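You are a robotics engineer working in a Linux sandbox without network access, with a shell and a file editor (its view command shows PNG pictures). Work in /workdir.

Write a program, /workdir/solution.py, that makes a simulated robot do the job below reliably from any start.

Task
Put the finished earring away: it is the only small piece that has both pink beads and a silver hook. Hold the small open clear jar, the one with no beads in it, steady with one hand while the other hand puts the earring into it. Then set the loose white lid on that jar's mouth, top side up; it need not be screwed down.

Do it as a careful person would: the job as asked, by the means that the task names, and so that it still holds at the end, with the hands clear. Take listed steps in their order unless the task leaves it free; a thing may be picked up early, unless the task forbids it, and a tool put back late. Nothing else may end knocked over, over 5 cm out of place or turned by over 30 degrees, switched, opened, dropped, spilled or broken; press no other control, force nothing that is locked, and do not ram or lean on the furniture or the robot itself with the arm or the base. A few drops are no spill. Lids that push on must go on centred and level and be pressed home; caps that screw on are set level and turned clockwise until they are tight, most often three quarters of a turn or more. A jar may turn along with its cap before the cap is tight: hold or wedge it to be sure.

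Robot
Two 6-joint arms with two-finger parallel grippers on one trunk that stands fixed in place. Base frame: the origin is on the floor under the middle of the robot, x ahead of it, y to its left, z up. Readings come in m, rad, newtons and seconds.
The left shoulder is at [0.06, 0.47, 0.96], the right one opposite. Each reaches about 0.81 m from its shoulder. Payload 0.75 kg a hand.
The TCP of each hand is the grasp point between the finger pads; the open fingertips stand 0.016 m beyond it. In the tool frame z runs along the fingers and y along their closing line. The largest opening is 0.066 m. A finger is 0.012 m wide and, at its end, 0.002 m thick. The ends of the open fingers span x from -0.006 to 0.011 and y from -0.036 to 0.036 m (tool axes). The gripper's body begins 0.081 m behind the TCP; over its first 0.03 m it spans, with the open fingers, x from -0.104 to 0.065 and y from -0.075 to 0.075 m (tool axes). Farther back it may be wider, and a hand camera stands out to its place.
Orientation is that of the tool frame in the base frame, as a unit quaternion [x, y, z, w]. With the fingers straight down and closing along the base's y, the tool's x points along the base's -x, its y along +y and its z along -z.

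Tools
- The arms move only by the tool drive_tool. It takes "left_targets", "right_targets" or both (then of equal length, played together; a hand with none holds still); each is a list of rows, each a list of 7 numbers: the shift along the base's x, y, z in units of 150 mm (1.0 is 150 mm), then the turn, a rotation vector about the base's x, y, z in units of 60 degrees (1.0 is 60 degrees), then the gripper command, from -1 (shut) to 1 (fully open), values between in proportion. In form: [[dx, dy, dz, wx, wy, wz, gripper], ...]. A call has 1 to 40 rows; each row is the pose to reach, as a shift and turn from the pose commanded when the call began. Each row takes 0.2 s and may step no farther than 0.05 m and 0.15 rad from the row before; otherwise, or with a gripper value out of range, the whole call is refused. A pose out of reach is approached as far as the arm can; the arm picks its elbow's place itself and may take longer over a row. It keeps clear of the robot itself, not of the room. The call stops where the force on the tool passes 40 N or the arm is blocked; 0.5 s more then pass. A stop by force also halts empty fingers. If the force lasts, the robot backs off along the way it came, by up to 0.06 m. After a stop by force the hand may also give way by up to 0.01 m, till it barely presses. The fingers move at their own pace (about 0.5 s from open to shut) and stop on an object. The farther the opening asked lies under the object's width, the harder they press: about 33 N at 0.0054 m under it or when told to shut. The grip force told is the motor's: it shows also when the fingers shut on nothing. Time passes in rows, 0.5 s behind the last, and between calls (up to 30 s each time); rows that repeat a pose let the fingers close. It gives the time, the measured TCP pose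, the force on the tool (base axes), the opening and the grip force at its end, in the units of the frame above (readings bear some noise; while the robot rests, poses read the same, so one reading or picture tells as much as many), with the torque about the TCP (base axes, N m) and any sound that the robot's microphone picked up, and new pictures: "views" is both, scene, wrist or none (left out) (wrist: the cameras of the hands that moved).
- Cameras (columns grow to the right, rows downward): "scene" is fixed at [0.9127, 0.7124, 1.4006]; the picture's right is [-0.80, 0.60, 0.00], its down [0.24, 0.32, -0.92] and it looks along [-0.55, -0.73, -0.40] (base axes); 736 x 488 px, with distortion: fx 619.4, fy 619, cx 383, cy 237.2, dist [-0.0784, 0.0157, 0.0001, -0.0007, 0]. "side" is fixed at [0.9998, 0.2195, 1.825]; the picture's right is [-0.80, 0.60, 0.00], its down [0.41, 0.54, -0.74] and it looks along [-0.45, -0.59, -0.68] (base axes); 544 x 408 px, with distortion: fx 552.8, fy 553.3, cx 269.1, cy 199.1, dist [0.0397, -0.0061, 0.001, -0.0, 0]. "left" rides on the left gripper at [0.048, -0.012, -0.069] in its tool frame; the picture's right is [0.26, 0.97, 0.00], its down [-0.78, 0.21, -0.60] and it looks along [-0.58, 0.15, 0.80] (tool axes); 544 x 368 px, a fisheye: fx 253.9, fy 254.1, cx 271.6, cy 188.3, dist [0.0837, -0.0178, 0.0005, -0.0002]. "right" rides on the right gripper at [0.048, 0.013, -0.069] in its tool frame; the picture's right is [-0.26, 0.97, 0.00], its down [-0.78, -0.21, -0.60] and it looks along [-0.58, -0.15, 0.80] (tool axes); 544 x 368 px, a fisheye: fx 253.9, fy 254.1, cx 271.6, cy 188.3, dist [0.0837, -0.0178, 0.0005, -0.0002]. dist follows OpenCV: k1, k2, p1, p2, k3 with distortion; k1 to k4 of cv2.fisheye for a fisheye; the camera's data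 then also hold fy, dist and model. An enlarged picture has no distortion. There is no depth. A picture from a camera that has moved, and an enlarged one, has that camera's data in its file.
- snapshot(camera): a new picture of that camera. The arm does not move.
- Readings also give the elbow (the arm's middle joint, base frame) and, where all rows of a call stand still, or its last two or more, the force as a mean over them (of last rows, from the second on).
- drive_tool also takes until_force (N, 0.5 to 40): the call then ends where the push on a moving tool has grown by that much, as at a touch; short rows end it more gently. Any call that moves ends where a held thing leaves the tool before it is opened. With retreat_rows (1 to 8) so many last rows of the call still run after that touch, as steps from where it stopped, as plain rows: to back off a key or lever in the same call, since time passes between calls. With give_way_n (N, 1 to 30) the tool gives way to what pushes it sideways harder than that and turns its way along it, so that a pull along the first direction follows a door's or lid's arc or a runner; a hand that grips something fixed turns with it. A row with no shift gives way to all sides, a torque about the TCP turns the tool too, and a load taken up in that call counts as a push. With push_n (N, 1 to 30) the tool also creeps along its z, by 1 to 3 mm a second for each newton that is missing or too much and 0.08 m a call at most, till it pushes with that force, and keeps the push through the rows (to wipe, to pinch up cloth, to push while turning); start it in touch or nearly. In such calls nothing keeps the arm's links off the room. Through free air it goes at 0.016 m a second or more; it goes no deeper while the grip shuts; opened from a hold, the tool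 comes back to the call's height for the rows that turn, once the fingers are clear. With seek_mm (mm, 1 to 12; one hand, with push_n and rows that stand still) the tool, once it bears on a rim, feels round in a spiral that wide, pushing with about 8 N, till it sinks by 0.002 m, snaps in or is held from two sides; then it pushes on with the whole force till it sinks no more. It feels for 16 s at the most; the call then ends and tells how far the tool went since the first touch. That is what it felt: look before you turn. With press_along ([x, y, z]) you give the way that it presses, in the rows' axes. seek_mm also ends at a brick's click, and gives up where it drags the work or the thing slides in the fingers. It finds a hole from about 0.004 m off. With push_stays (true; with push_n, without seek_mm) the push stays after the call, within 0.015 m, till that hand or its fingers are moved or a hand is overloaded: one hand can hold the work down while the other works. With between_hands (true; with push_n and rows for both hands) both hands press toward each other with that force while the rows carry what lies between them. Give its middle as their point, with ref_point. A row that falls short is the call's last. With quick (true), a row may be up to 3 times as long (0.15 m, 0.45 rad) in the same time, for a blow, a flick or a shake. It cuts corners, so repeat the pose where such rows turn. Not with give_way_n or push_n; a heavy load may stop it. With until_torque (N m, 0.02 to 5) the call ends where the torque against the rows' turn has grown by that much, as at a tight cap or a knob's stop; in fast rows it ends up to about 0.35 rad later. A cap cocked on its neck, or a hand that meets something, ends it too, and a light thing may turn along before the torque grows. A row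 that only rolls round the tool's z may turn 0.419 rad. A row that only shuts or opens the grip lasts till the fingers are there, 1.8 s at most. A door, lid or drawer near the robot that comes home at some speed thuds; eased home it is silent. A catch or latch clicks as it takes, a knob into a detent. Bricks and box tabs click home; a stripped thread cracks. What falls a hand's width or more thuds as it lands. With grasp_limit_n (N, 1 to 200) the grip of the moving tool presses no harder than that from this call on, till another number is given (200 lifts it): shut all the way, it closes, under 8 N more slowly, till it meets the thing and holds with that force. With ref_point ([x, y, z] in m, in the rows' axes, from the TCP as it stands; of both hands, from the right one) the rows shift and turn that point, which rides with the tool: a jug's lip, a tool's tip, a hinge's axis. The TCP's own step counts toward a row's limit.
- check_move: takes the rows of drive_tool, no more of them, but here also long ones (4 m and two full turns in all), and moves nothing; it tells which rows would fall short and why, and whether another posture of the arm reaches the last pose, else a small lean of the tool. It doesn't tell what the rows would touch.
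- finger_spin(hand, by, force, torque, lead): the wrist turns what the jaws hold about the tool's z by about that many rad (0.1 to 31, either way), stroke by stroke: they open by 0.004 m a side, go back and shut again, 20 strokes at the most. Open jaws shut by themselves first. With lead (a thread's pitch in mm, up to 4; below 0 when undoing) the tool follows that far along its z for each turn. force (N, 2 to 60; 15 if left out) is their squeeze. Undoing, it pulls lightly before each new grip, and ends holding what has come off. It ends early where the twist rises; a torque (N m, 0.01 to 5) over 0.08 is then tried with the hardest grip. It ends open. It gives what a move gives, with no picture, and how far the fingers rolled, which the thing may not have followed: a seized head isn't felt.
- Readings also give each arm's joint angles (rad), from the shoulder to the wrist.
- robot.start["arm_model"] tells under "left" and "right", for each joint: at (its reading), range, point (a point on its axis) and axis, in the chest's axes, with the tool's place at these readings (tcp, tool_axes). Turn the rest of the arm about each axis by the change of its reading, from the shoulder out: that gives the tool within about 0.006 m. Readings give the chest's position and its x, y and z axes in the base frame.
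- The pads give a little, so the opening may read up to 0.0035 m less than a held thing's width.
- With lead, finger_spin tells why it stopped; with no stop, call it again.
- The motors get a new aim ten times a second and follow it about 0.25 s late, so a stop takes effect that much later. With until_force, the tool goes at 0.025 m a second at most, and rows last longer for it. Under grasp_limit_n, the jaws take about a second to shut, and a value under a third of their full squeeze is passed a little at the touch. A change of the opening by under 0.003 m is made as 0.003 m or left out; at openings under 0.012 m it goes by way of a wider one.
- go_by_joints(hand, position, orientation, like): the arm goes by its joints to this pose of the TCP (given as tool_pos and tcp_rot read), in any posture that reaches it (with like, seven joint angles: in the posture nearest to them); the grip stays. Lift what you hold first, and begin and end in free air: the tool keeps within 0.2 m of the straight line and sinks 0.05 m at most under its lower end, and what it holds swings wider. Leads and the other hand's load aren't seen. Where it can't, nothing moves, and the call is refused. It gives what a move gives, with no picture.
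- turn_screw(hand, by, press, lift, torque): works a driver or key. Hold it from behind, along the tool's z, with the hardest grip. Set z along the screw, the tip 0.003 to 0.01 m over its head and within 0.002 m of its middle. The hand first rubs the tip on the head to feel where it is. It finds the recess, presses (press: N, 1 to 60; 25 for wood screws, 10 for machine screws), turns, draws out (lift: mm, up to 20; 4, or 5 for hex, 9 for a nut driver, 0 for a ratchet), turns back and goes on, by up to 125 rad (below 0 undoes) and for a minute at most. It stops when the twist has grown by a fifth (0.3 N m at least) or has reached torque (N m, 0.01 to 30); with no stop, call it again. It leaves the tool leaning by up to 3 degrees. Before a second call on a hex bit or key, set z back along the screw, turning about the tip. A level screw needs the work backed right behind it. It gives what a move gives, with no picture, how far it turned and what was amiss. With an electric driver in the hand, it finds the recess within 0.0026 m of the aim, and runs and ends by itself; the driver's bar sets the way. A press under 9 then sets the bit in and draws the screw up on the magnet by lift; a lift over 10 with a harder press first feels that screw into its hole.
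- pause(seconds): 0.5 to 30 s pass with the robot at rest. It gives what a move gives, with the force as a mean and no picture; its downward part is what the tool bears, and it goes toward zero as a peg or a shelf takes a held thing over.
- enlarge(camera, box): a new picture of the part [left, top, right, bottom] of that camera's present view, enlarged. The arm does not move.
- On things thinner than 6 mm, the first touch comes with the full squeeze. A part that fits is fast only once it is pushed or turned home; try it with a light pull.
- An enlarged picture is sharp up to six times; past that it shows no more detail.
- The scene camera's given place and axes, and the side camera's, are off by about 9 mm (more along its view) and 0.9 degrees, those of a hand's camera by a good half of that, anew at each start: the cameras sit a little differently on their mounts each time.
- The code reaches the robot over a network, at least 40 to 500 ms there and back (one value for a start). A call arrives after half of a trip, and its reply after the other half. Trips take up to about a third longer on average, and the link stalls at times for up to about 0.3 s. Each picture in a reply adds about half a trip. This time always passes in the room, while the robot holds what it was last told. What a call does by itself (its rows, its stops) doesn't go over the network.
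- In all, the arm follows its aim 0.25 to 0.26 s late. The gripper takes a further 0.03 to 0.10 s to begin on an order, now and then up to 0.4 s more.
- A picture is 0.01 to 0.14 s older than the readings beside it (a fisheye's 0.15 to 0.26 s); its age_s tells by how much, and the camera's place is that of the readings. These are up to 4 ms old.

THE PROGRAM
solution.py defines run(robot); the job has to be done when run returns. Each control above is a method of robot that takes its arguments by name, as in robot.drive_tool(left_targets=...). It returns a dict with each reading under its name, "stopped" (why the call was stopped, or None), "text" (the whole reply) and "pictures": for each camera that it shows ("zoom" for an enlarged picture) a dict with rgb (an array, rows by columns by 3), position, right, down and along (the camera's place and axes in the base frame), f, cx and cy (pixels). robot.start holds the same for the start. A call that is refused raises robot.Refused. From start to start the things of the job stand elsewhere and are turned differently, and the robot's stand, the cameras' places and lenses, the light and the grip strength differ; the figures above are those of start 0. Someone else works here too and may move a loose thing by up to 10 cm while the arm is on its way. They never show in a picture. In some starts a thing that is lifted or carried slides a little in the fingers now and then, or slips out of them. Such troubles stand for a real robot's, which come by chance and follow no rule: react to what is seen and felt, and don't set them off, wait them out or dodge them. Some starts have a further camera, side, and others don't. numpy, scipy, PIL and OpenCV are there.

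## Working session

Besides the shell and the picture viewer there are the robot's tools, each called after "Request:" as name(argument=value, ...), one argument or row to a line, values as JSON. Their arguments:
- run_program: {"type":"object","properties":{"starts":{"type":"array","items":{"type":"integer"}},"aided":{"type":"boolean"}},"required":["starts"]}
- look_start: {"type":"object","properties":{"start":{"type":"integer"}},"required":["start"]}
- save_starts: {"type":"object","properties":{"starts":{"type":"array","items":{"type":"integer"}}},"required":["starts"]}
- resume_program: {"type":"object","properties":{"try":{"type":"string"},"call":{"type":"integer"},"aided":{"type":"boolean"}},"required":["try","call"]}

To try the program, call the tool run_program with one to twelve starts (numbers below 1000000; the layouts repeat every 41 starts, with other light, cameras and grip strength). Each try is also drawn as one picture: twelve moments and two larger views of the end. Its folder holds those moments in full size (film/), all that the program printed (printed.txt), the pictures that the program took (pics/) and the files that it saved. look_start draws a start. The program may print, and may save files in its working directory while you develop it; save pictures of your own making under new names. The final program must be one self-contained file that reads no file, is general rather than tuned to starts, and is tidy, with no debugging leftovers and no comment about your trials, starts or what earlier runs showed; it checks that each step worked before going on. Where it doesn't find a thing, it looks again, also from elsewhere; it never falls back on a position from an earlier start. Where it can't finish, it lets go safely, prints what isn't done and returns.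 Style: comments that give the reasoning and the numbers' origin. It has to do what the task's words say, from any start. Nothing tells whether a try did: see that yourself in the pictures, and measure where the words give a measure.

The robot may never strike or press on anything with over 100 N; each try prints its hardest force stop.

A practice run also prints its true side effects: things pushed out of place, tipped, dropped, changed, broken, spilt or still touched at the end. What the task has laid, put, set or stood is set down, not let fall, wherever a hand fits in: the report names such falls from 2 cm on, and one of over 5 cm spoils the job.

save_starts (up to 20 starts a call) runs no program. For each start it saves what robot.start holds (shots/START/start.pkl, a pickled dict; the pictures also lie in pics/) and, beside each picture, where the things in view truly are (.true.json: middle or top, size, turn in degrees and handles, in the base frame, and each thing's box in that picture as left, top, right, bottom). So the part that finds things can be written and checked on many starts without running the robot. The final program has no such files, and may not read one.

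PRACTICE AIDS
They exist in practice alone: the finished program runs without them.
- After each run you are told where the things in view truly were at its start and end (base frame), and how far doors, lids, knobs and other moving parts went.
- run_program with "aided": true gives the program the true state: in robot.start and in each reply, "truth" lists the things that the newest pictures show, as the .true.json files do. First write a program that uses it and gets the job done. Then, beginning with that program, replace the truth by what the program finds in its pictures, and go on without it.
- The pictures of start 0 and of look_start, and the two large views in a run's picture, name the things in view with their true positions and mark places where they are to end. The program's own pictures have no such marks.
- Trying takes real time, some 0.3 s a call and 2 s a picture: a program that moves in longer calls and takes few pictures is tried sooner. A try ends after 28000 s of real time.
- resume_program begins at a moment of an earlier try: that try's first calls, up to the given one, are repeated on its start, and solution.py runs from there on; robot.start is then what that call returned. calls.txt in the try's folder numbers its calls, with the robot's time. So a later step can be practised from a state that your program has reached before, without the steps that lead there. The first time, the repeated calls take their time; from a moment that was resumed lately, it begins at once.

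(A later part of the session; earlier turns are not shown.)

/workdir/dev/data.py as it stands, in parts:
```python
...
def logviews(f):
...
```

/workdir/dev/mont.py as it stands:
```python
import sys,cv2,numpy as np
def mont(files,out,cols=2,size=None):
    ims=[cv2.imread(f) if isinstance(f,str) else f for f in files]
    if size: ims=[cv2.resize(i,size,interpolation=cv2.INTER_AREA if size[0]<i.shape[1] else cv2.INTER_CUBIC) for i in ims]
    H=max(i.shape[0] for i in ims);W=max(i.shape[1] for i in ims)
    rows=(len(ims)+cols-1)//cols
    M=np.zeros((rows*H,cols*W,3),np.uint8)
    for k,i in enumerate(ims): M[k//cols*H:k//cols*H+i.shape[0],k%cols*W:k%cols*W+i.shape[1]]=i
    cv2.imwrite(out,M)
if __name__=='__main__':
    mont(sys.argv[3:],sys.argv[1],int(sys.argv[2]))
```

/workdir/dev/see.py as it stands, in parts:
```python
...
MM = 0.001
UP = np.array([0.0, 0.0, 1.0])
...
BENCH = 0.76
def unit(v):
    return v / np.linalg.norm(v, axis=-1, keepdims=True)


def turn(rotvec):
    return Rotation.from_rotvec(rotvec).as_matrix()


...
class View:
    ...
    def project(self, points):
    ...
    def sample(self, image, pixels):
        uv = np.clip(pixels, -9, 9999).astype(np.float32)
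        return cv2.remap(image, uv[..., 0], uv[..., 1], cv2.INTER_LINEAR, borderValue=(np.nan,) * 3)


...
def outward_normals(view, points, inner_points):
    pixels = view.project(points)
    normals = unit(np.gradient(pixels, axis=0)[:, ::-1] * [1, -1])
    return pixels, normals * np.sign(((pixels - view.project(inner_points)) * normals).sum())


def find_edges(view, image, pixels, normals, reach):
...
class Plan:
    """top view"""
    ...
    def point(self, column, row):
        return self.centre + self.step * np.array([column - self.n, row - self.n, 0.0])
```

View /workdir/v/a.png

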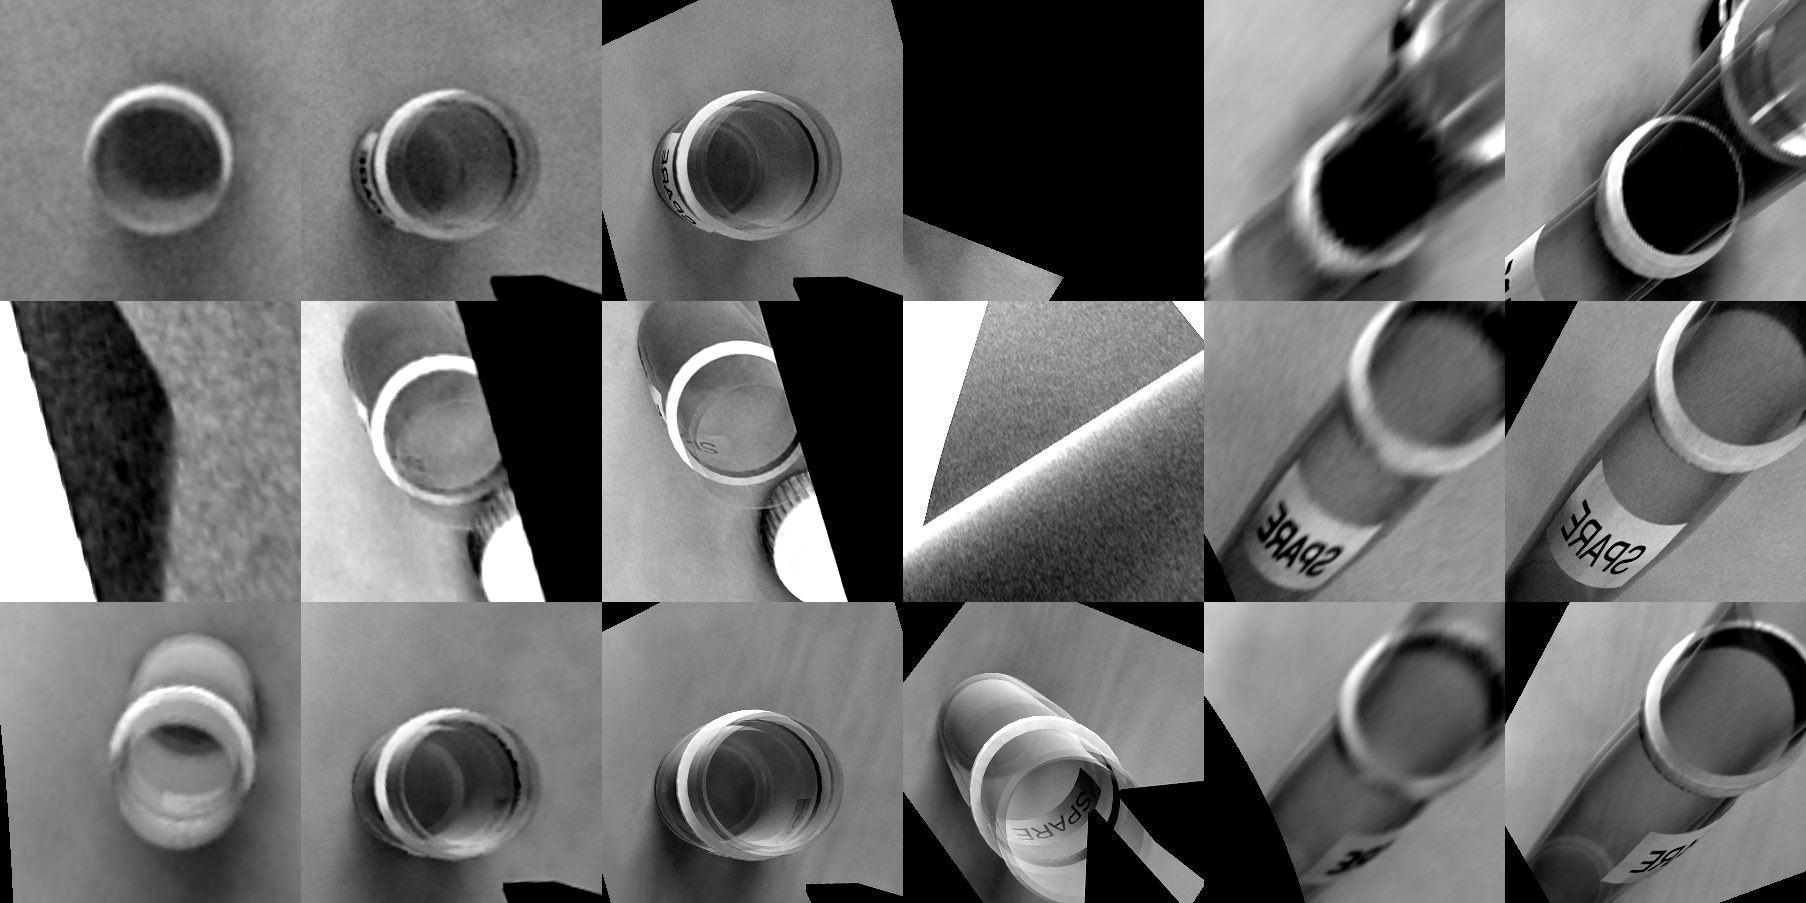

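```bash
cd /workdir && cat >> dev/see.py <<'E'


class Round:
    def __init__(self, name, height, edges):
        self.name, self.height, self.edges = name, height, edges


JAR = Round("jar", 45.6 * MM, [(21.2 * MM, -1.15 * MM, 1.15 * MM, -1), (19.5 * MM, 0.0, 0.0, 1)])
LID = Round("lid", 12.0 * MM, [(21.3 * MM, -1.0 * MM, 0.8 * MM, -1)])


def open_part(view):
    level = np.percentile(view.grey, 80)
    dark = (view.grey < 0.45 * level).astype(np.uint8)
    size = max(3, int(view.f[0] / 60) | 1)
    dark = cv2.morphologyEx(dark, cv2.MORPH_OPEN, np.ones((size, size), np.uint8))
    return cv2.dilate(dark, np.ones((size + 2, size + 2), np.uint8)) == 0


def log_image(view):
    if not hasattr(view, "log"):
        smooth = cv2.GaussianBlur(view.grey, (0, 0), max(0.6, view.f[0] / 600))
        view.log = np.where(open_part(view), np.log(smooth + 5), np.nan).astype(np.float32)
    return view.log


def round_candidates(view, thing, around, half, count):
    distance = np.linalg.norm(around - view.position)
    step = 1.0 * MM if half > 0.1 else 0.5 * MM
    plan = Plan(view, around, half, step)
    image = view.sample(log_image(view), view.project(plan.points))
    gy, gx = map(np.nan_to_num, np.gradient(cv2.GaussianBlur(image, (0, 0), 0.7)))
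    norm = np.hypot(gx, gy) + 0.012 * step / MM
    gx, gy = gx / norm, gy / norm
    reach = int(0.03 / step)
    y, x = np.mgrid[-reach:reach + 1, -reach:reach + 1] * step
    r = np.hypot(x, y) + 1e-9
    scores = []
    scales = (0.86, 0.93, 1.0, 1.07, 1.15)
    for scale in scales:
        kernel = 0
        for radius, _, rounding, sign in thing.edges:
            band = np.exp(-0.5 * ((r - scale * (radius + rounding)) / (0.8 * MM)) ** 2)
            kernel = kernel + sign * band / band.sum() / len(thing.edges)
        scores.append(cv2.filter2D(gx, -1, (kernel * x / r).astype(np.float32)) + cv2.filter2D(gy, -1, (kernel * y / r).astype(np.float32)))
    score, which = np.max(scores, 0), np.argmax(scores, 0)
    rows, columns = np.nonzero((score == ndimage.maximum_filter(score, int(0.012 / step))) & (score > 0.04))
    order = np.argsort(-score[rows, columns])[:count]
    return [(view.position + (plan.point(columns[k], rows[k]) - view.position) / scales[which[rows[k], columns[k]]], score[rows[k], columns[k]]) for k in order]


def fit_round(view, thing, centre, axis=UP, tilt_doubt=0.05):
    image = log_image(view)
    angles = np.arange(90) * 2 * np.pi / 90
    frame = np.linalg.svd(axis[None])[2][1:]
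    spokes = np.cos(angles)[:, None] * frame[0] + np.sin(angles)[:, None] * frame[1]

    def circles(x):
        tilt = turn(x[3:] @ frame)
        return [x[:3] + (radius * spokes + height * axis) @ tilt.T for radius, height, _, _ in thing.edges]

    x = np.r_[centre, 0, 0]
    for reach in (2.5 * MM, 1.6 * MM, 1.0 * MM, 1.0 * MM):
        found, normals, strength, scales = [], [], [], []
        for points, (_, _, rounding, sign) in zip(circles(x), thing.edges):
            pixels, outward = outward_normals(view, points, points.mean(0))
            across = unit(np.cross(np.gradient(points, axis=0), points - view.position))
            scale = np.abs(((view.project(points + 0.1 * MM * across) - pixels) * outward).sum(1)) / (0.1 * MM)
            shift = outward * (rounding * scale)[:, None]
            edge, rise = find_edges(view, image, pixels + shift, sign * outward, max(1.5, reach * scale.mean()))
            found.append(edge - shift), normals.append(outward), strength.append(rise * scale * MM), scales.append(scale)
        found, normals, strength, scales = map(np.concatenate, (found, normals, strength, scales))
        weight = np.clip(strength / max(np.percentile(strength, 75), 0.02), 0, 1)

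        def gaps(x):
            return ((view.project(np.vstack(circles(x))) - found) * normals).sum(1) / scales

        start = x.copy()
        def misfit(x):
            robust = np.arcsinh(gaps(x) / (reach / 5))
            return np.r_[weight * robust / 2, x[3:] / tilt_doubt, (x[:3] - start[:3]) / 0.02]
        x = least_squares(misfit, x, x_scale=0.01, loss="soft_l1", f_scale=0.5, max_nfev=12).x
    tolerance = max(0.3 * MM, 0.5 / scales.mean())
    agree = ((np.abs(gaps(x)) < tolerance) * np.clip(strength / 0.03, 0, 1))
    return x[:3], turn(x[3:] @ frame) @ axis, agree.mean(), (found, agree)
E
cat > dev/t6.py <<'E'
from data import *
from mont import mont
import time
ims=[]
for f in sorted(glob.glob('runs/007*/log.pkl')):
    print(f)
    for tag,h,v,T in logviews(f):
        for th,n in ((JAR,'spare bead jar'),(LID,'jar lid')):
            P=T[n]*[1,1,0]+[0,0,BENCH+th.height];u=v.project(P)
            if not(0<u[0]<v.grey.shape[1] and 0<u[1]<v.grey.shape[0]) or not open_part(v)[int(u[1]),int(u[0])]: continue
            t=time.time();C=round_candidates(v,th,P,0.05,3)
            F=[fit_round(v,th,c) +(s,) for c,s in C]
            if not F: print(tag,'none');continue
            F.sort(key=lambda f:-f[2]);c,a,q,(e,ag),s=F[0]
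            print(f'{tag:7s}{h:6s}{th.name} d={np.linalg.norm(P-v.position):.2f} err',((c-P)*1000).round(1),'tilt',np.degrees(a[:2]).round(1),'q',[round(float(f[2]),2) for f in F],'s %.2f'%s,'%.1fs'%(time.time()-t))
E
python dev/t6.py
```

```text
runs/007_start16/log.pkl
survey right jar d=0.24 err [ 2.   3.4 -0.8] tilt [-2.   2.7] q [0.65, 0.12, 0.11] s 0.61 0.2s
survey right lid d=0.36 err [1.4 1.8 1.4] tilt [-1.1 -1.4] q [0.97, 0.2, 0.19] s 0.84 0.2s
mid    right jar d=0.16 err [-0.8  2.9  1.7] tilt [ 0.7 -0.3] q [0.8, 0.17, 0.14] s 0.56 0.2s
jar    right jar d=0.14 err [-0.9  4.4  1.6] tilt [ 0.9 -0.5] q [0.76, 0.18, 0.15] s 0.52 0.2s
jar    right lid d=0.26 err [-3.8  2.4  4.3] tilt [ 0.1 -0.5] q [0.93, 0.38, 0.18] s 0.80 0.2s
jar_z  right jar d=0.14 err [-0.7  4.5  1.3] tilt [ 0.3 -0.7] q [0.89, 0.32, 0.3] s 0.47 0.2s
jar2   right jar d=0.16 err [-1.3  4.9  4. ] tilt [-0.2 -0.7] q [0.53, 0.34, 0.18] s 0.43 0.2s
survey left  jar d=0.35 err [ 4.8 -1.8  1.5] tilt [1.4 1.3] q [0.76, 0.39, 0.12] s 0.48 0.2s
survey left  lid d=0.29 err [-4.1 -2.1  7.2] tilt [ 0.4 -0.6] q [1.0, 0.17, 0.16] s 0.89 0.2s
lid    left  lid d=0.17 err [-2.2  0.9  3.8] tilt [3.8 0.4] q [0.88, 0.15, 0.14] s 0.82 0.2s
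lid_z  left  lid d=0.17 err [-1.9  1.3  3.2] tilt [2.7 0.3] q [0.84, 0.18, 0.13] s 0.73 0.2s
hold   left  jar d=0.25 err [13.5  5.2 -2.6] tilt [0.9 2.1] q [0.64, 0.39, 0.34] s 0.36 0.2s
hold_z left  jar d=0.25 err [ 8.3 11.  -0.8] tilt [2.3 0.8] q [0.82, 0.36, 0.28] s 0.47 0.2s
runs/007_start5/log.pkl
mid    right jar d=0.22 err [ -5.7 -12.8 -15.1] tilt [-0.3  4.2] q [0.61, 0.16, 0.11] s 0.44 0.2s
jar    right jar d=0.22 err [-1.7 -7.3  1.9] tilt [-0.6  2.5] q [0.59, 0.24, 0.1] s 0.46 0.2s
jar_z  right jar d=0.22 err [-2.6 -9.4 -2.7] tilt [-0.6  2.4] q [0.69, 0.27, 0.14] s 0.44 0.2s
survey left  jar d=0.27 err [-5.6  2.2  3.6] tilt [ 4.  -1.2] q [0.56, 0.12, 0.11] s 0.53 0.2s
survey left  lid d=0.33 err [-8.9 -0.5  7.5] tilt [ 3.4 -0.2] q [0.88, 0.18, 0.14] s 0.84 0.2s
lid    left  jar d=0.15 err [-2.6  3.9  3.3] tilt [ 0.7 -0.6] q [0.44, 0.15, 0.13] s 0.31 0.2s
lid    left  lid d=0.17 err [-3.8  2.3  4.4] tilt [ 4.5 -0.4] q [0.91, 0.2, 0.19] s 0.86 0.2s
lid_z  left  lid d=0.17 err [-3.4  2.9  3.4] tilt [ 3.9 -0.4] q [0.91, 0.23, 0.21] s 0.76 0.2s
hold   left  jar d=0.16 err [ 8.3 -2.9  7.8] tilt [-0.5  0.7] q [0.61, 0.35, 0.3] s 0.25 0.2s
hold   left  lid d=0.18 err [ 4.1 -2.   9.4] tilt [0.7 1.1] q [0.81, 0.27, 0.21] s 0.72 0.2s
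hold_z left  jar d=0.16 err [12.9 -8.5  4.9] tilt [ 2.3 -0.5] q [0.46, 0.38, 0.29] s 0.28 0.2s
runs/007_start7/log.pkl
survey right jar d=0.29 err [ 9.   6.  -7.9] tilt [-3.3  0.9] q [0.63, 0.37, 0.09] s 0.45 0.2s
survey right lid d=0.40 err [12.9  2.7 -2.8] tilt [-2.  -0.6] q [0.92, 0.14, 0.11] s 0.84 0.2s
mid    right lid d=0.30 err [1.6 8.2 9.2] tilt [-1.6 -1.6] q [0.96, 0.36, 0.17] s 0.82 0.2s
jar    right jar d=0.15 err [-0.9  9.5  2.1] tilt [-1.3 -0.6] q [0.74, 0.19, 0.1] s 0.50 0.2s
jar    right lid d=0.24 err [0.1 7.  8.7] tilt [-1.1 -0.8] q [0.88, 0.18, 0.14] s 0.81 0.2s
jar_z  right jar d=0.15 err [-0.7  9.7  2.5] tilt [-1.5 -1.3] q [0.84, 0.23, 0.12] s 0.40 0.2s
jar2   right jar d=0.13 err [-4.   9.5  4.3] tilt [-1.2 -1.6] q [0.57, 0.31, 0.15] s 0.38 0.2s
jar2_z right jar d=0.13 err [-4.   9.9  4.5] tilt [-1.3 -1.9] q [0.66, 0.31, 0.16] s 0.38 0.2s
survey left  jar d=0.26 err [-3.8  7.9 -2. ] tilt [ 0.5 -1.7] q [0.74, 0.22, 0.19] s 0.54 0.2s
survey left  lid d=0.29 err [-0.5  5.4  9.9] tilt [ 8.5 -9.2] q [0.99, 0.15, 0.14] s 0.86 0.2s
lid    left  lid d=0.16 err [-0.6  6.1  3.3] tilt [ 4.7 -1.3] q [0.97, 0.18, 0.16] s 0.86 0.2s
lid_z  left  lid d=0.16 err [-0.3  6.8  2.1] tilt [ 3.1 -1.2] q [0.88, 0.2, 0.15] s 0.75 0.2s
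hold   left  jar d=0.15 err [10.8 -1.5  6. ] tilt [-1.1 -0.4] q [0.48, 0.13, 0.1] s 0.38 0.2s
hold_z left  jar d=0.15 err [11.1 -1.5  6.5] tilt [-1.6  0.4] q [0.74, 0.18, 0.1] s 0.36 0.2s
```

```bash
cd /workdir && ls . dev runs && cat dev/see.py
```

```text
.:
dev
pics
runs
shots
solution.py
start0
v

dev:
G.npy
__pycache__
cams.py
data.py
fing.py
lib0.py
mont.py
see.py
summ.py
t1.py
t2.py
t3.py
t4.py
t5.py
t6.py

runs:
004_start1
005_start3
006_start3
007_start16
007_start5
007_start7
import cv2
import numpy as np
from scipy import ndimage
from scipy.optimize import least_squares
from scipy.spatial.transform import Rotation

MM = 0.001
UP = np.array([0.0, 0.0, 1.0])
TIP = 0.016
BENCH = 0.76


def unit(v):
    return v / np.linalg.norm(v, axis=-1, keepdims=True)


def turn(rotvec):
    return Rotation.from_rotvec(rotvec).as_matrix()


def rotvec(matrix):
    return Rotation.from_matrix(matrix).as_rotvec()


def heading(angle):
    return np.stack([np.cos(angle), np.sin(angle), np.zeros_like(angle)], -1)


class View:
    def __init__(self, picture, position=None, axes=None):
        self.picture = picture
        self.rgb = picture["rgb"].astype(np.float32)
        self.grey = self.rgb.mean(2)
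        self.position = np.array(picture["position"]) if position is None else position
        self.axes = picture_axes(picture) if axes is None else axes
        self.f = np.array([picture["f"], picture.get("fy", picture["f"])])
        self.centre = np.array([picture["cx"], picture["cy"]])
        self.fisheye = picture.get("model") == "fisheye"
        self.dist = picture.get("dist", [0.0] * 4)

    def project(self, points):
        p = (points - self.position) @ self.axes
        k = self.dist
        if self.fisheye:
            r = np.hypot(p[..., 0], p[..., 1]) + 1e-12
            t = np.arctan2(r, p[..., 2])
            t2 = t * t
            scale = t * (1 + t2 * (k[0] + t2 * (k[1] + t2 * (k[2] + t2 * k[3])))) / r
        else:
            z = np.maximum(p[..., 2], 1e-6)
            r2 = np.minimum((p[..., 0] ** 2 + p[..., 1] ** 2) / z ** 2, 2.0)
            scale = (1 + r2 * (k[0] + r2 * k[1])) / z
        return self.centre + self.f * p[..., :2] * scale[..., None]

    def sample(self, image, pixels):
        uv = np.clip(pixels, -9, 9999).astype(np.float32)
        return cv2.remap(image, uv[..., 0], uv[..., 1], cv2.INTER_LINEAR, borderValue=(np.nan,) * 3)


def picture_axes(picture):
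    axes = np.stack([picture["right"], picture["down"], picture["along"]], 1)
    return Rotation.from_matrix(axes).as_matrix()


# ---- fingers
def finger_edges(width):
    edges = []
    for side in (1, -1):
        y = side * width / 2
        along = np.linspace(0.2, 0.8, 6)[:, None]
        front, back = np.array([8.5 * MM, y, TIP]), np.array([-1.1 * MM, y, TIP])
        edges.append((front + (back - front) * along, [0, side, 0]))
        depth = np.linspace(4, 45, 20)[:, None] * MM
        edges.append((back + depth * [-0.355, side * 0.096, -1], [1, side, 0]))
        depth = np.linspace(4, 34, 16)[:, None] * MM
        edges.append((front + [0, side * 2.2 * MM, 0] + depth * [0.207, side * 0.415, -1], [-1, -side, 0]))
    return edges


def outward_normals(view, points, inner_points):
    pixels = view.project(points)
    normals = unit(np.gradient(pixels, axis=0)[:, ::-1] * [1, -1])
    return pixels, normals * np.sign(((pixels - view.project(inner_points)) * normals).sum())


def find_edges(view, image, pixels, normals, reach):
    steps = np.linspace(-1, 1, max(17, int(8 * reach) | 1)) * reach
    values = view.sample(image, pixels[:, None] + steps[None, :, None] * normals[:, None])
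    rise = np.gradient(values, steps, axis=1)
    seen = np.isfinite(rise).all(1)
    rise = np.nan_to_num(rise)
    best = rise.argmax(1)
    top = rise.max(1)
    regions = np.cumsum(rise < 0.6 * top[:, None], 1)
    weights = np.clip(rise - 0.6 * top[:, None], 0, None) * (regions == regions[np.arange(len(best)), best][:, None])
    offsets = (weights * steps).sum(1) / (weights.sum(1) + 1e-9)
    inside = (best > 0) & (best < len(steps) - 1)
    return pixels + offsets[:, None] * normals, np.where(seen & inside, top, 0.0)


def calibrate_mount(picture, position, axes, width):
    view = View(picture)
    image = cv2.GaussianBlur(view.grey, (0, 0), 0.6)
    edges = finger_edges(width)
    points = np.vstack([p for p, _ in edges])

    def place(x):
        view.position, view.axes = position + x[:3], turn(x[3:]) @ axes

    x = np.zeros(6)
    for reach in (40, 25, 12, 5, 4):
        place(x)
        pixels, normals = map(np.vstack, zip(*[outward_normals(view, p, p + MM * np.array(i)) for p, i in edges]))
        found, strength = find_edges(view, image, pixels, normals, reach)
        good = strength > 6

        def misfit(x):
            place(x)
            gaps = ((view.project(points) - found) * normals).sum(1)[good]
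            return np.r_[gaps, x[:3] / 0.02, x[3:] / (0.01 if reach < 10 else 0.002)]
        x = least_squares(misfit, x, loss="cauchy", f_scale=reach / 10, x_scale=0.01).x
    agree = (np.abs(misfit(x)[:-6]) < 0.5).sum() / len(points)
    return view.position, view.axes, agree


class Plan:
    """top view"""
    def __init__(self, view, centre, half, step):
        self.step, self.centre = step, np.array(centre)
        self.n = int(half / step)
        ticks = np.arange(-self.n, self.n + 1) * step
        x, y = np.meshgrid(ticks, ticks)
        self.points = self.centre + np.stack([x, y, 0 * x], -1)
        pixels = view.project(self.points)
        self.rgb = view.sample(view.rgb, pixels)
        self.grey = self.rgb.mean(2)

    def point(self, column, row):
        return self.centre + self.step * np.array([column - self.n, row - self.n, 0.0])


class Round:
    def __init__(self, name, height, edges):
        self.name, self.height, self.edges = name, height, edges


JAR = Round("jar", 45.6 * MM, [(21.2 * MM, -1.15 * MM, 1.15 * MM, -1), (19.5 * MM, 0.0, 0.0, 1)])
LID = Round("lid", 12.0 * MM, [(21.3 * MM, -1.0 * MM, 0.8 * MM, -1)])


def open_part(view):
    level = np.percentile(view.grey, 80)
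    dark = (view.grey < 0.45 * level).astype(np.uint8)
    size = max(3, int(view.f[0] / 60) | 1)
    dark = cv2.morphologyEx(dark, cv2.MORPH_OPEN, np.ones((size, size), np.uint8))
    return cv2.dilate(dark, np.ones((size + 2, size + 2), np.uint8)) == 0


def log_image(view):
    if not hasattr(view, "log"):
        smooth = cv2.GaussianBlur(view.grey, (0, 0), max(0.6, view.f[0] / 600))
        view.log = np.where(open_part(view), np.log(smooth + 5), np.nan).astype(np.float32)
    return view.log


def round_candidates(view, thing, around, half, count):
    distance = np.linalg.norm(around - view.position)
    step = 1.0 * MM if half > 0.1 else 0.5 * MM
    plan = Plan(view, around, half, step)
    image = view.sample(log_image(view), view.project(plan.points))
    gy, gx = map(np.nan_to_num, np.gradient(cv2.GaussianBlur(image, (0, 0), 0.7)))
    norm = np.hypot(gx, gy) + 0.012 * step / MM
    gx, gy = gx / norm, gy / norm
    reach = int(0.03 / step)
    y, x = np.mgrid[-reach:reach + 1, -reach:reach + 1] * step
    r = np.hypot(x, y) + 1e-9
    scores = []
    scales = (0.86, 0.93, 1.0, 1.07, 1.15)
    for scale in scales:
        kernel = 0
        for radius, _, rounding, sign in thing.edges:
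            band = np.exp(-0.5 * ((r - scale * (radius + rounding)) / (0.8 * MM)) ** 2)
            kernel = kernel + sign * band / band.sum() / len(thing.edges)
        scores.append(cv2.filter2D(gx, -1, (kernel * x / r).astype(np.float32)) + cv2.filter2D(gy, -1, (kernel * y / r).astype(np.float32)))
    score, which = np.max(scores, 0), np.argmax(scores, 0)
    rows, columns = np.nonzero((score == ndimage.maximum_filter(score, int(0.012 / step))) & (score > 0.04))
    order = np.argsort(-score[rows, columns])[:count]
    return [(view.position + (plan.point(columns[k], rows[k]) - view.position) / scales[which[rows[k], columns[k]]], score[rows[k], columns[k]]) for k in order]


def fit_round(view, thing, centre, axis=UP, tilt_doubt=0.05):
    image = log_image(view)
    angles = np.arange(90) * 2 * np.pi / 90
    frame = np.linalg.svd(axis[None])[2][1:]
    spokes = np.cos(angles)[:, None] * frame[0] + np.sin(angles)[:, None] * frame[1]

    def circles(x):
        tilt = turn(x[3:] @ frame)
        return [x[:3] + (radius * spokes + height * axis) @ tilt.T for radius, height, _, _ in thing.edges]

    x = np.r_[centre, 0, 0]
    for reach in (2.5 * MM, 1.6 * MM, 1.0 * MM, 1.0 * MM):
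        found, normals, strength, scales = [], [], [], []
        for points, (_, _, rounding, sign) in zip(circles(x), thing.edges):
            pixels, outward = outward_normals(view, points, points.mean(0))
            across = unit(np.cross(np.gradient(points, axis=0), points - view.position))
            scale = np.abs(((view.project(points + 0.1 * MM * across) - pixels) * outward).sum(1)) / (0.1 * MM)
            shift = outward * (rounding * scale)[:, None]
            edge, rise = find_edges(view, image, pixels + shift, sign * outward, max(1.5, reach * scale.mean()))
            found.append(edge - shift), normals.append(outward), strength.append(rise * scale * MM), scales.append(scale)
        found, normals, strength, scales = map(np.concatenate, (found, normals, strength, scales))
        weight = np.clip(strength / max(np.percentile(strength, 75), 0.02), 0, 1)

        def gaps(x):
            return ((view.project(np.vstack(circles(x))) - found) * normals).sum(1) / scales

        start = x.copy()
        def misfit(x):
            robust = np.arcsinh(gaps(x) / (reach / 5))
            return np.r_[weight * robust / 2, x[3:] / tilt_doubt, (x[:3] - start[:3]) / 0.02]
        x = least_squares(misfit, x, x_scale=0.01, loss="soft_l1", f_scale=0.5, max_nfev=12).x
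    tolerance = max(0.3 * MM, 0.5 / scales.mean())
    agree = ((np.abs(gaps(x)) < tolerance) * np.clip(strength / 0.03, 0, 1))
    return x[:3], turn(x[3:] @ frame) @ axis, agree.mean(), (found, agree)
```

```bash
cd /workdir && cat dev/lib0.py dev/data.py dev/mont.py solution.py
```

```text
import numpy as np, pickle, cv2
from scipy.spatial.transform import Rotation as R
np.set_printoptions(precision=4,suppress=True,linewidth=200)
def proj(c, P):
    d=np.asarray(P,float)-c['position']; x,y,z=d@c['right'],d@c['down'],d@c['along']
    fy=c.get('fy',c['f'])
    if c.get('model')=='fisheye':
        r=np.hypot(x,y)+1e-12;t=np.arctan2(r,z);k=c['dist'];td=t*(1+k[0]*t**2+k[1]*t**4+k[2]*t**6+k[3]*t**8)
        return np.stack([c['cx']+c['f']*td*x/r,c['cy']+fy*td*y/r],-1)
    x=x/z;y=y/z;r2=x*x+y*y;k=c.get('dist',[0,0]);s=1+k[0]*r2+k[1]*r2*r2
    return np.stack([c['cx']+c['f']*x*s,c['cy']+fy*y*s],-1)
DOWN=np.diag([-1.,1,-1])
def rz(a): return R.from_euler('z',a,degrees=True).as_matrix()
def ry(a): return R.from_euler('y',a,degrees=True).as_matrix()
def rx(a): return R.from_euler('x',a,degrees=True).as_matrix()
class Arm:
    def __init__(s,robot,h):
        s.r=robot;s.h=h;st=robot.start
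        s.p=np.array(st[h+'_tool_pos']);s.R=R.from_quat(st[h+'_tcp_rot']).as_matrix();s.g=1;s.last=st
    def rows(s,p=None,Rm=None,g=None,step=0.03,hold=0):
        p=s.p if p is None else np.array(p,float);Rm=s.R if Rm is None else Rm
        g=s.g if g is None else g
        w=R.from_matrix(Rm@s.R.T).as_rotvec();d=p-s.p
        n=int(max(np.linalg.norm(d)/step,np.linalg.norm(w)/0.12))+1
        return [list(d*k/0.15)+list(w*k/np.radians(60))+[g] for k in list((np.arange(n)+1)/n)+[1]*hold],p,Rm,g
    def go(s,p=None,Rm=None,g=None,step=0.03,hold=0,**kw):
        rows,s.p,s.R,s.g=s.rows(p,Rm,g,step,hold)
        s.last=s.r.drive_tool(**{s.h+'_targets':rows},**kw)
        if s.last['stopped']: print('STOP',s.last['stopped'])
        return s.last
    @property
    def pos(s): return np.array(s.last[s.h+'_tool_pos'])
    @property
    def rot(s): return R.from_quat(s.last[s.h+'_tcp_rot']).as_matrix()
    @property
    def q(s): return np.array(s.last[s.h+'_joint angles'])
def zoom(robot,cam,c,P,w,asp=0.66):
    u=proj(c,P);H,W=c['rgb'].shape[:2]
    b=[int(max(0,u[0]-w)),int(max(0,u[1]-w*asp)),int(min(W,u[0]+w)),int(min(H,u[1]+w*asp))]
    r=robot.enlarge(camera=cam,box=b);r['box']=b;return r
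class Kin:
    def __init__(s,start,h):
        m=start['arm_model'][h];k=[0,1,3,4,5,6];s.k=k
        s.at=np.array(m['at'])[k];s.pt=np.array(m['point'])[k]+start['chest position'];s.ax=np.array(m['axis'])[k]
        s.ax/=np.linalg.norm(s.ax,axis=1)[:,None]
        s.tcp=np.array(m['tcp'])+start['chest position'];s.R0=R.from_matrix(np.array(m['tool_axes']).T).as_matrix();s.rng=np.array(m['range'])[k]
    def fk(s,q):
        Rm=np.eye(3);t=np.zeros(3);P=[];A=[]
        for j in range(6):
            P.append(Rm@s.pt[j]+t);A.append(Rm@s.ax[j])
            Rj=R.from_rotvec(s.ax[j]*(q[j]-s.at[j])).as_matrix()
            t=t+Rm@(s.pt[j]-Rj@s.pt[j]);Rm=Rm@Rj
        p=Rm@s.tcp+t;A=np.array(A);P=np.array(P)
        return p,Rm@s.R0,np.vstack([np.cross(A,p-P).T,A.T])
    def ik(s,p,Rm,q):
        q=np.array(q,float)
        for i in range(30):
            a,b,J=s.fk(q);e=np.r_[p-a,R.from_matrix(Rm@b.T).as_rotvec()]
            q+=np.linalg.solve(J.T@J+1e-5*np.eye(6),J.T@e)
        return q
from see import *
import pickle,glob,json,os
from scipy.spatial.transform import Rotation as R
np.set_printoptions(precision=4,suppress=True,linewidth=200)
def tool(r,h): return np.array(r[h+'_tool_pos']),R.from_quat(r[h+'_tcp_rot']).as_matrix()
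def mounts(s):
    M={}
    for h in ('left','right'):
        p,Rt=tool(s,h);c=s['pictures'][h]
        M[h]=calibrate_mount(c,Rt.T@(c['position']-p),Rt.T@picture_axes(c),s[h+'_gripper_width'])
    return M
def hview(c,r,h,M):
    p,Rt=tool(r,h);v=View(c,p+Rt@M[h][0],Rt@M[h][1]);v.tool=(p,Rt);v.width=r[h+'_gripper_width'];return v
def starts():
    for i in sorted(int(x) for x in os.listdir('shots')):
        s=pickle.load(open(f'shots/{i}/start.pkl','rb'));T={}
        for c in s['pictures']:
            for t in json.load(open(f'shots/{i}/pics/000_{c}.true.json'))['things']: T.setdefault(t['name'],np.array(t['centre']))
        yield i,s,T
def logviews(f):
    log=pickle.load(open(f,'rb'));M=mounts(log[0]);T={}
    for r in log:
        for t in r.get('truth',[]): T[t['name']]=np.array(t['centre'])
        if 'tag' not in r: continue
        k=list(r['pictures'])[0]
        if k!='zoom': h=k;last=r
        yield r['tag'],h,hview(r['pictures'][k],last,h,M),dict(T)
import sys,cv2,numpy as np
def mont(files,out,cols=2,size=None):
    ims=[cv2.imread(f) if isinstance(f,str) else f for f in files]
    if size: ims=[cv2.resize(i,size,interpolation=cv2.INTER_AREA if size[0]<i.shape[1] else cv2.INTER_CUBIC) for i in ims]
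    H=max(i.shape[0] for i in ims);W=max(i.shape[1] for i in ims)
    rows=(len(ims)+cols-1)//cols
    M=np.zeros((rows*H,cols*W,3),np.uint8)
    for k,i in enumerate(ims): M[k//cols*H:k//cols*H+i.shape[0],k%cols*W:k%cols*W+i.shape[1]]=i
    cv2.imwrite(out,M)
if __name__=='__main__':
    mont(sys.argv[3:],sys.argv[1],int(sys.argv[2]))
import sys; sys.path.insert(0,'/workdir/dev')
from lib0 import *
def run(robot):
    s=robot.start;log=[s]
    T={t['name']:np.array(t['centre']) for t in s['truth']}
    jar=T['spare bead jar'];lid=T['jar lid'];ear=T.get('bead drop',T.get('bead earring'))
    L=Arm(robot,'left');A=Arm(robot,'right')
    def shot(arm,tag,p,Rm,g=1,z=None):
        r=arm.go(p,Rm,g,hold=2,views='wrist');r['tag']=tag;r['cmd']=(arm.p,arm.R);log.append(r)
        if z is not None:
            r2=zoom(robot,arm.h,r['pictures'][arm.h],z,80,1);r2['tag']=tag+'_z';log.append(r2)
    L.go([0.33,0.33,1.0])
    shot(A,'survey',[0.40,-0.12,0.97],ry(15)@DOWN)
    shot(A,'mid',(jar+ear)/2*[1,1,0]+[0,0,0.90],DOWN)
    shot(A,'jar',jar*[1,1,0]+[0,0,0.87],DOWN,z=jar+[0,0,0.018])
    shot(A,'jar2',jar*[1,1,0]+[0,0,0.87],rz(54)@ry(-20)@DOWN,g=-0.8,z=jar+[0,0,0.018])
    shot(A,'ear',ear*[1,1,0]+[0,0,0.87],rz(30)@ry(30)@DOWN,g=-0.3,z=ear)
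    A.go([0.33,-0.35,1.0],DOWN,1)
    shot(L,'survey',[0.40,0.12,0.97],ry(15)@DOWN)
    shot(L,'lid',lid*[1,1,0]+[0,0,0.86],DOWN,z=lid)
    d=np.array([np.cos(np.radians(126)),np.sin(np.radians(126)),0])
    shot(L,'hold',jar*[1,1,0]+[0,0,0.87]+0.06*d,rz(-54)@ry(-65)@DOWN,z=jar)
    pickle.dump(log,open('log.pkl','wb'))
    L.go([0.33,0.33,1.0],DOWN)
    A.go([0.40,-0.15,0.87],DOWN,1)
    K=Kin(s,'right');q0=K.ik(A.p,A.R,A.q[K.k]);fr=[]
    for sg in [1,2,3,4,3,2,1,0,-1,-2,-3,-4,-3,-2,-1,0,1]:
        q=q0+sg*0.008
        p,Rm,J=K.fk(q);A.go(p,Rm)
        fr.append(np.r_[sg*8,(K.ik(A.pos,A.rot,q)-q)*1000])
    print(np.array(fr).round(1).T)
```

View /workdir/start0/pics/000_scene.png

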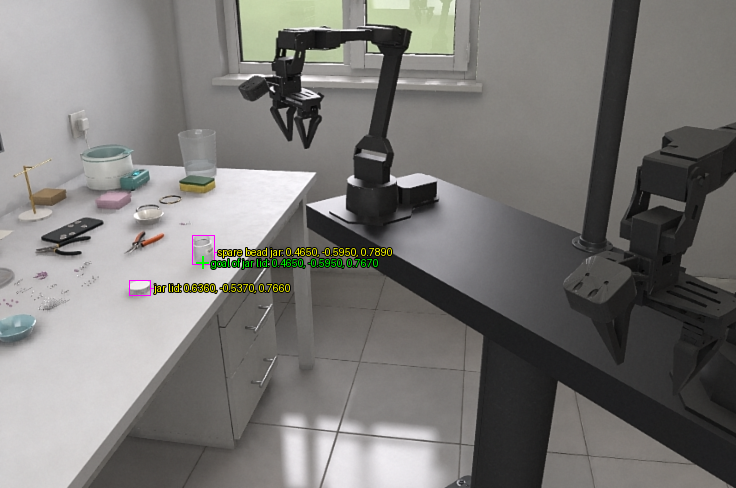

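```bash
cd /workdir && ls v runs/007_start5 runs/007_start5/pics && cat shots/5/pics/000_side.true.json | head -c 3000; cat runs/007_start5/printed.txt
```

```text
runs/007_start5:
calls.txt
film
film.png
log.pkl
pics
printed.txt
solution.py

runs/007_start5/pics:
000_left.json
000_left.png
000_right.json
000_right.png
000_scene.json
000_scene.png
000_side.json
000_side.png
002_right.json
002_right.png
003_right.json
003_right.png
005_right.json
005_right.png
006_zoom.json
006_zoom.png
007_right.json
007_right.png
009_zoom.json
009_zoom.png
010_right.json
010_right.png
011_zoom.json
011_zoom.png
014_left.json
014_left.png
015_left.json
015_left.png
017_zoom.json
017_zoom.png
018_left.json
018_left.png
020_zoom.json
020_zoom.png

v:
a.png
b.png
{"time_s": 0.0, "things": [{"name": "spare bead jar", "centre": [0.479, 0.096, 0.789], "size": [0.046, 0.046, 0.058], "yaw": -142.0, "tilt": 0, "foot_top_z": [0.76, 0.818], "box": [332, 274, 367, 323]}, {"name": "bead earring", "centre": [0.439, -0.156, 0.761], "size": [0.023, 0.022, 0.004], "yaw": -146.0, "tilt": 5, "foot_top_z": [0.758, 0.764], "box": [164, 341, 176, 358]}, {"name": "jar lid", "centre": [0.53, 0.17, 0.766], "size": [0.045, 0.045, 0.012], "yaw": -90.0, "tilt": 0, "foot_top_z": [0.76, 0.772], "box": [395, 304, 428, 335]}, {"name": "bead drop", "centre": [0.428, -0.144, 0.763], "moves": "turns", "axis": [0.04, -0.07, 1.0], "pivot": [0.428, -0.153, 0.762], "now": -60.6, "shut_open": [-125.0, 125.0], "box": [173, 335, 185, 341]}, {"name": "round-nose pliers handle", "centre": [0.632, -0.055, 0.766], "moves": "turns", "axis": [0.0, 0.0, 1.0], "pivot": [0.647, -0.025, 0.766], "now": -0.0, "shut_open": [0.0, 15.0]}, {"name": "round-nose pliers", "centre": [0.657, -0.052, 0.766], "size": [0.129, 0.033, 0.012], "yaw": -90.0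, "tilt": 0, "foot_top_z": [0.76, 0.772]}, {"name": "sorting dish", "centre": [0.7, -0.2, 0.772], "size": [0.08, 0.078, 0.023], "yaw": -90.0, "tilt": 0, "foot_top_z": [0.76, 0.783]}]}[[   8.    16.    24.    32.    24.    16.     8.     0.    -8.   -16.   -24.   -32.   -24.   -16.    -8.     0.     8. ]
 [-210.2 -206.9 -205.7 -201.8 -196.8 -201.1 -201.3 -202.9 -206.2 -205.2 -210.  -212.1 -218.1 -216.9 -212.6 -212.4 -208.8]
 [-369.6 -374.3 -372.9 -374.9 -363.9 -356.3 -348.1 -340.7 -332.5 -328.4 -324.5 -324.  -333.5 -341.6 -349.6 -357.1 -365.6]
 [ 413.1  411.9  415.3  422.4  430.6  430.7  424.3  415.4  414.3  407.5  400.7  395.1  385.6  392.2  397.6  402.6  404.1]
 [  12.3    4.1    1.3   -4.7    2.5   10.7   13.8   20.1   26.7   31.    36.5   45.7   35.2   29.7   20.4   18.8    9.5]
 [ -45.6  -49.5  -50.2  -56.2  -48.6  -44.7  -39.   -33.9  -37.3  -31.8  -28.9  -27.3  -35.9  -41.7  -44.4  -48.5  -48.5]
 [-213.6 -212.3 -203.7 -204.9 -197.6 -202.  -207.7 -208.4 -223.1 -216.1 -221.8 -234.3 -233.1 -233.2 -220.3 -225.1 -210.9]]
```

```bash
cd /workdir && python dev/mont.py v/a.png 3 runs/007_start5/pics/011_zoom.png runs/007_start7/pics/011_zoom.png runs/007_start16/pics/011_zoom.png runs/007_start5/pics/010_right.png runs/007_start7/pics/002_right.png runs/007_start16/pics/002_right.png
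```

```text
(no output)
```

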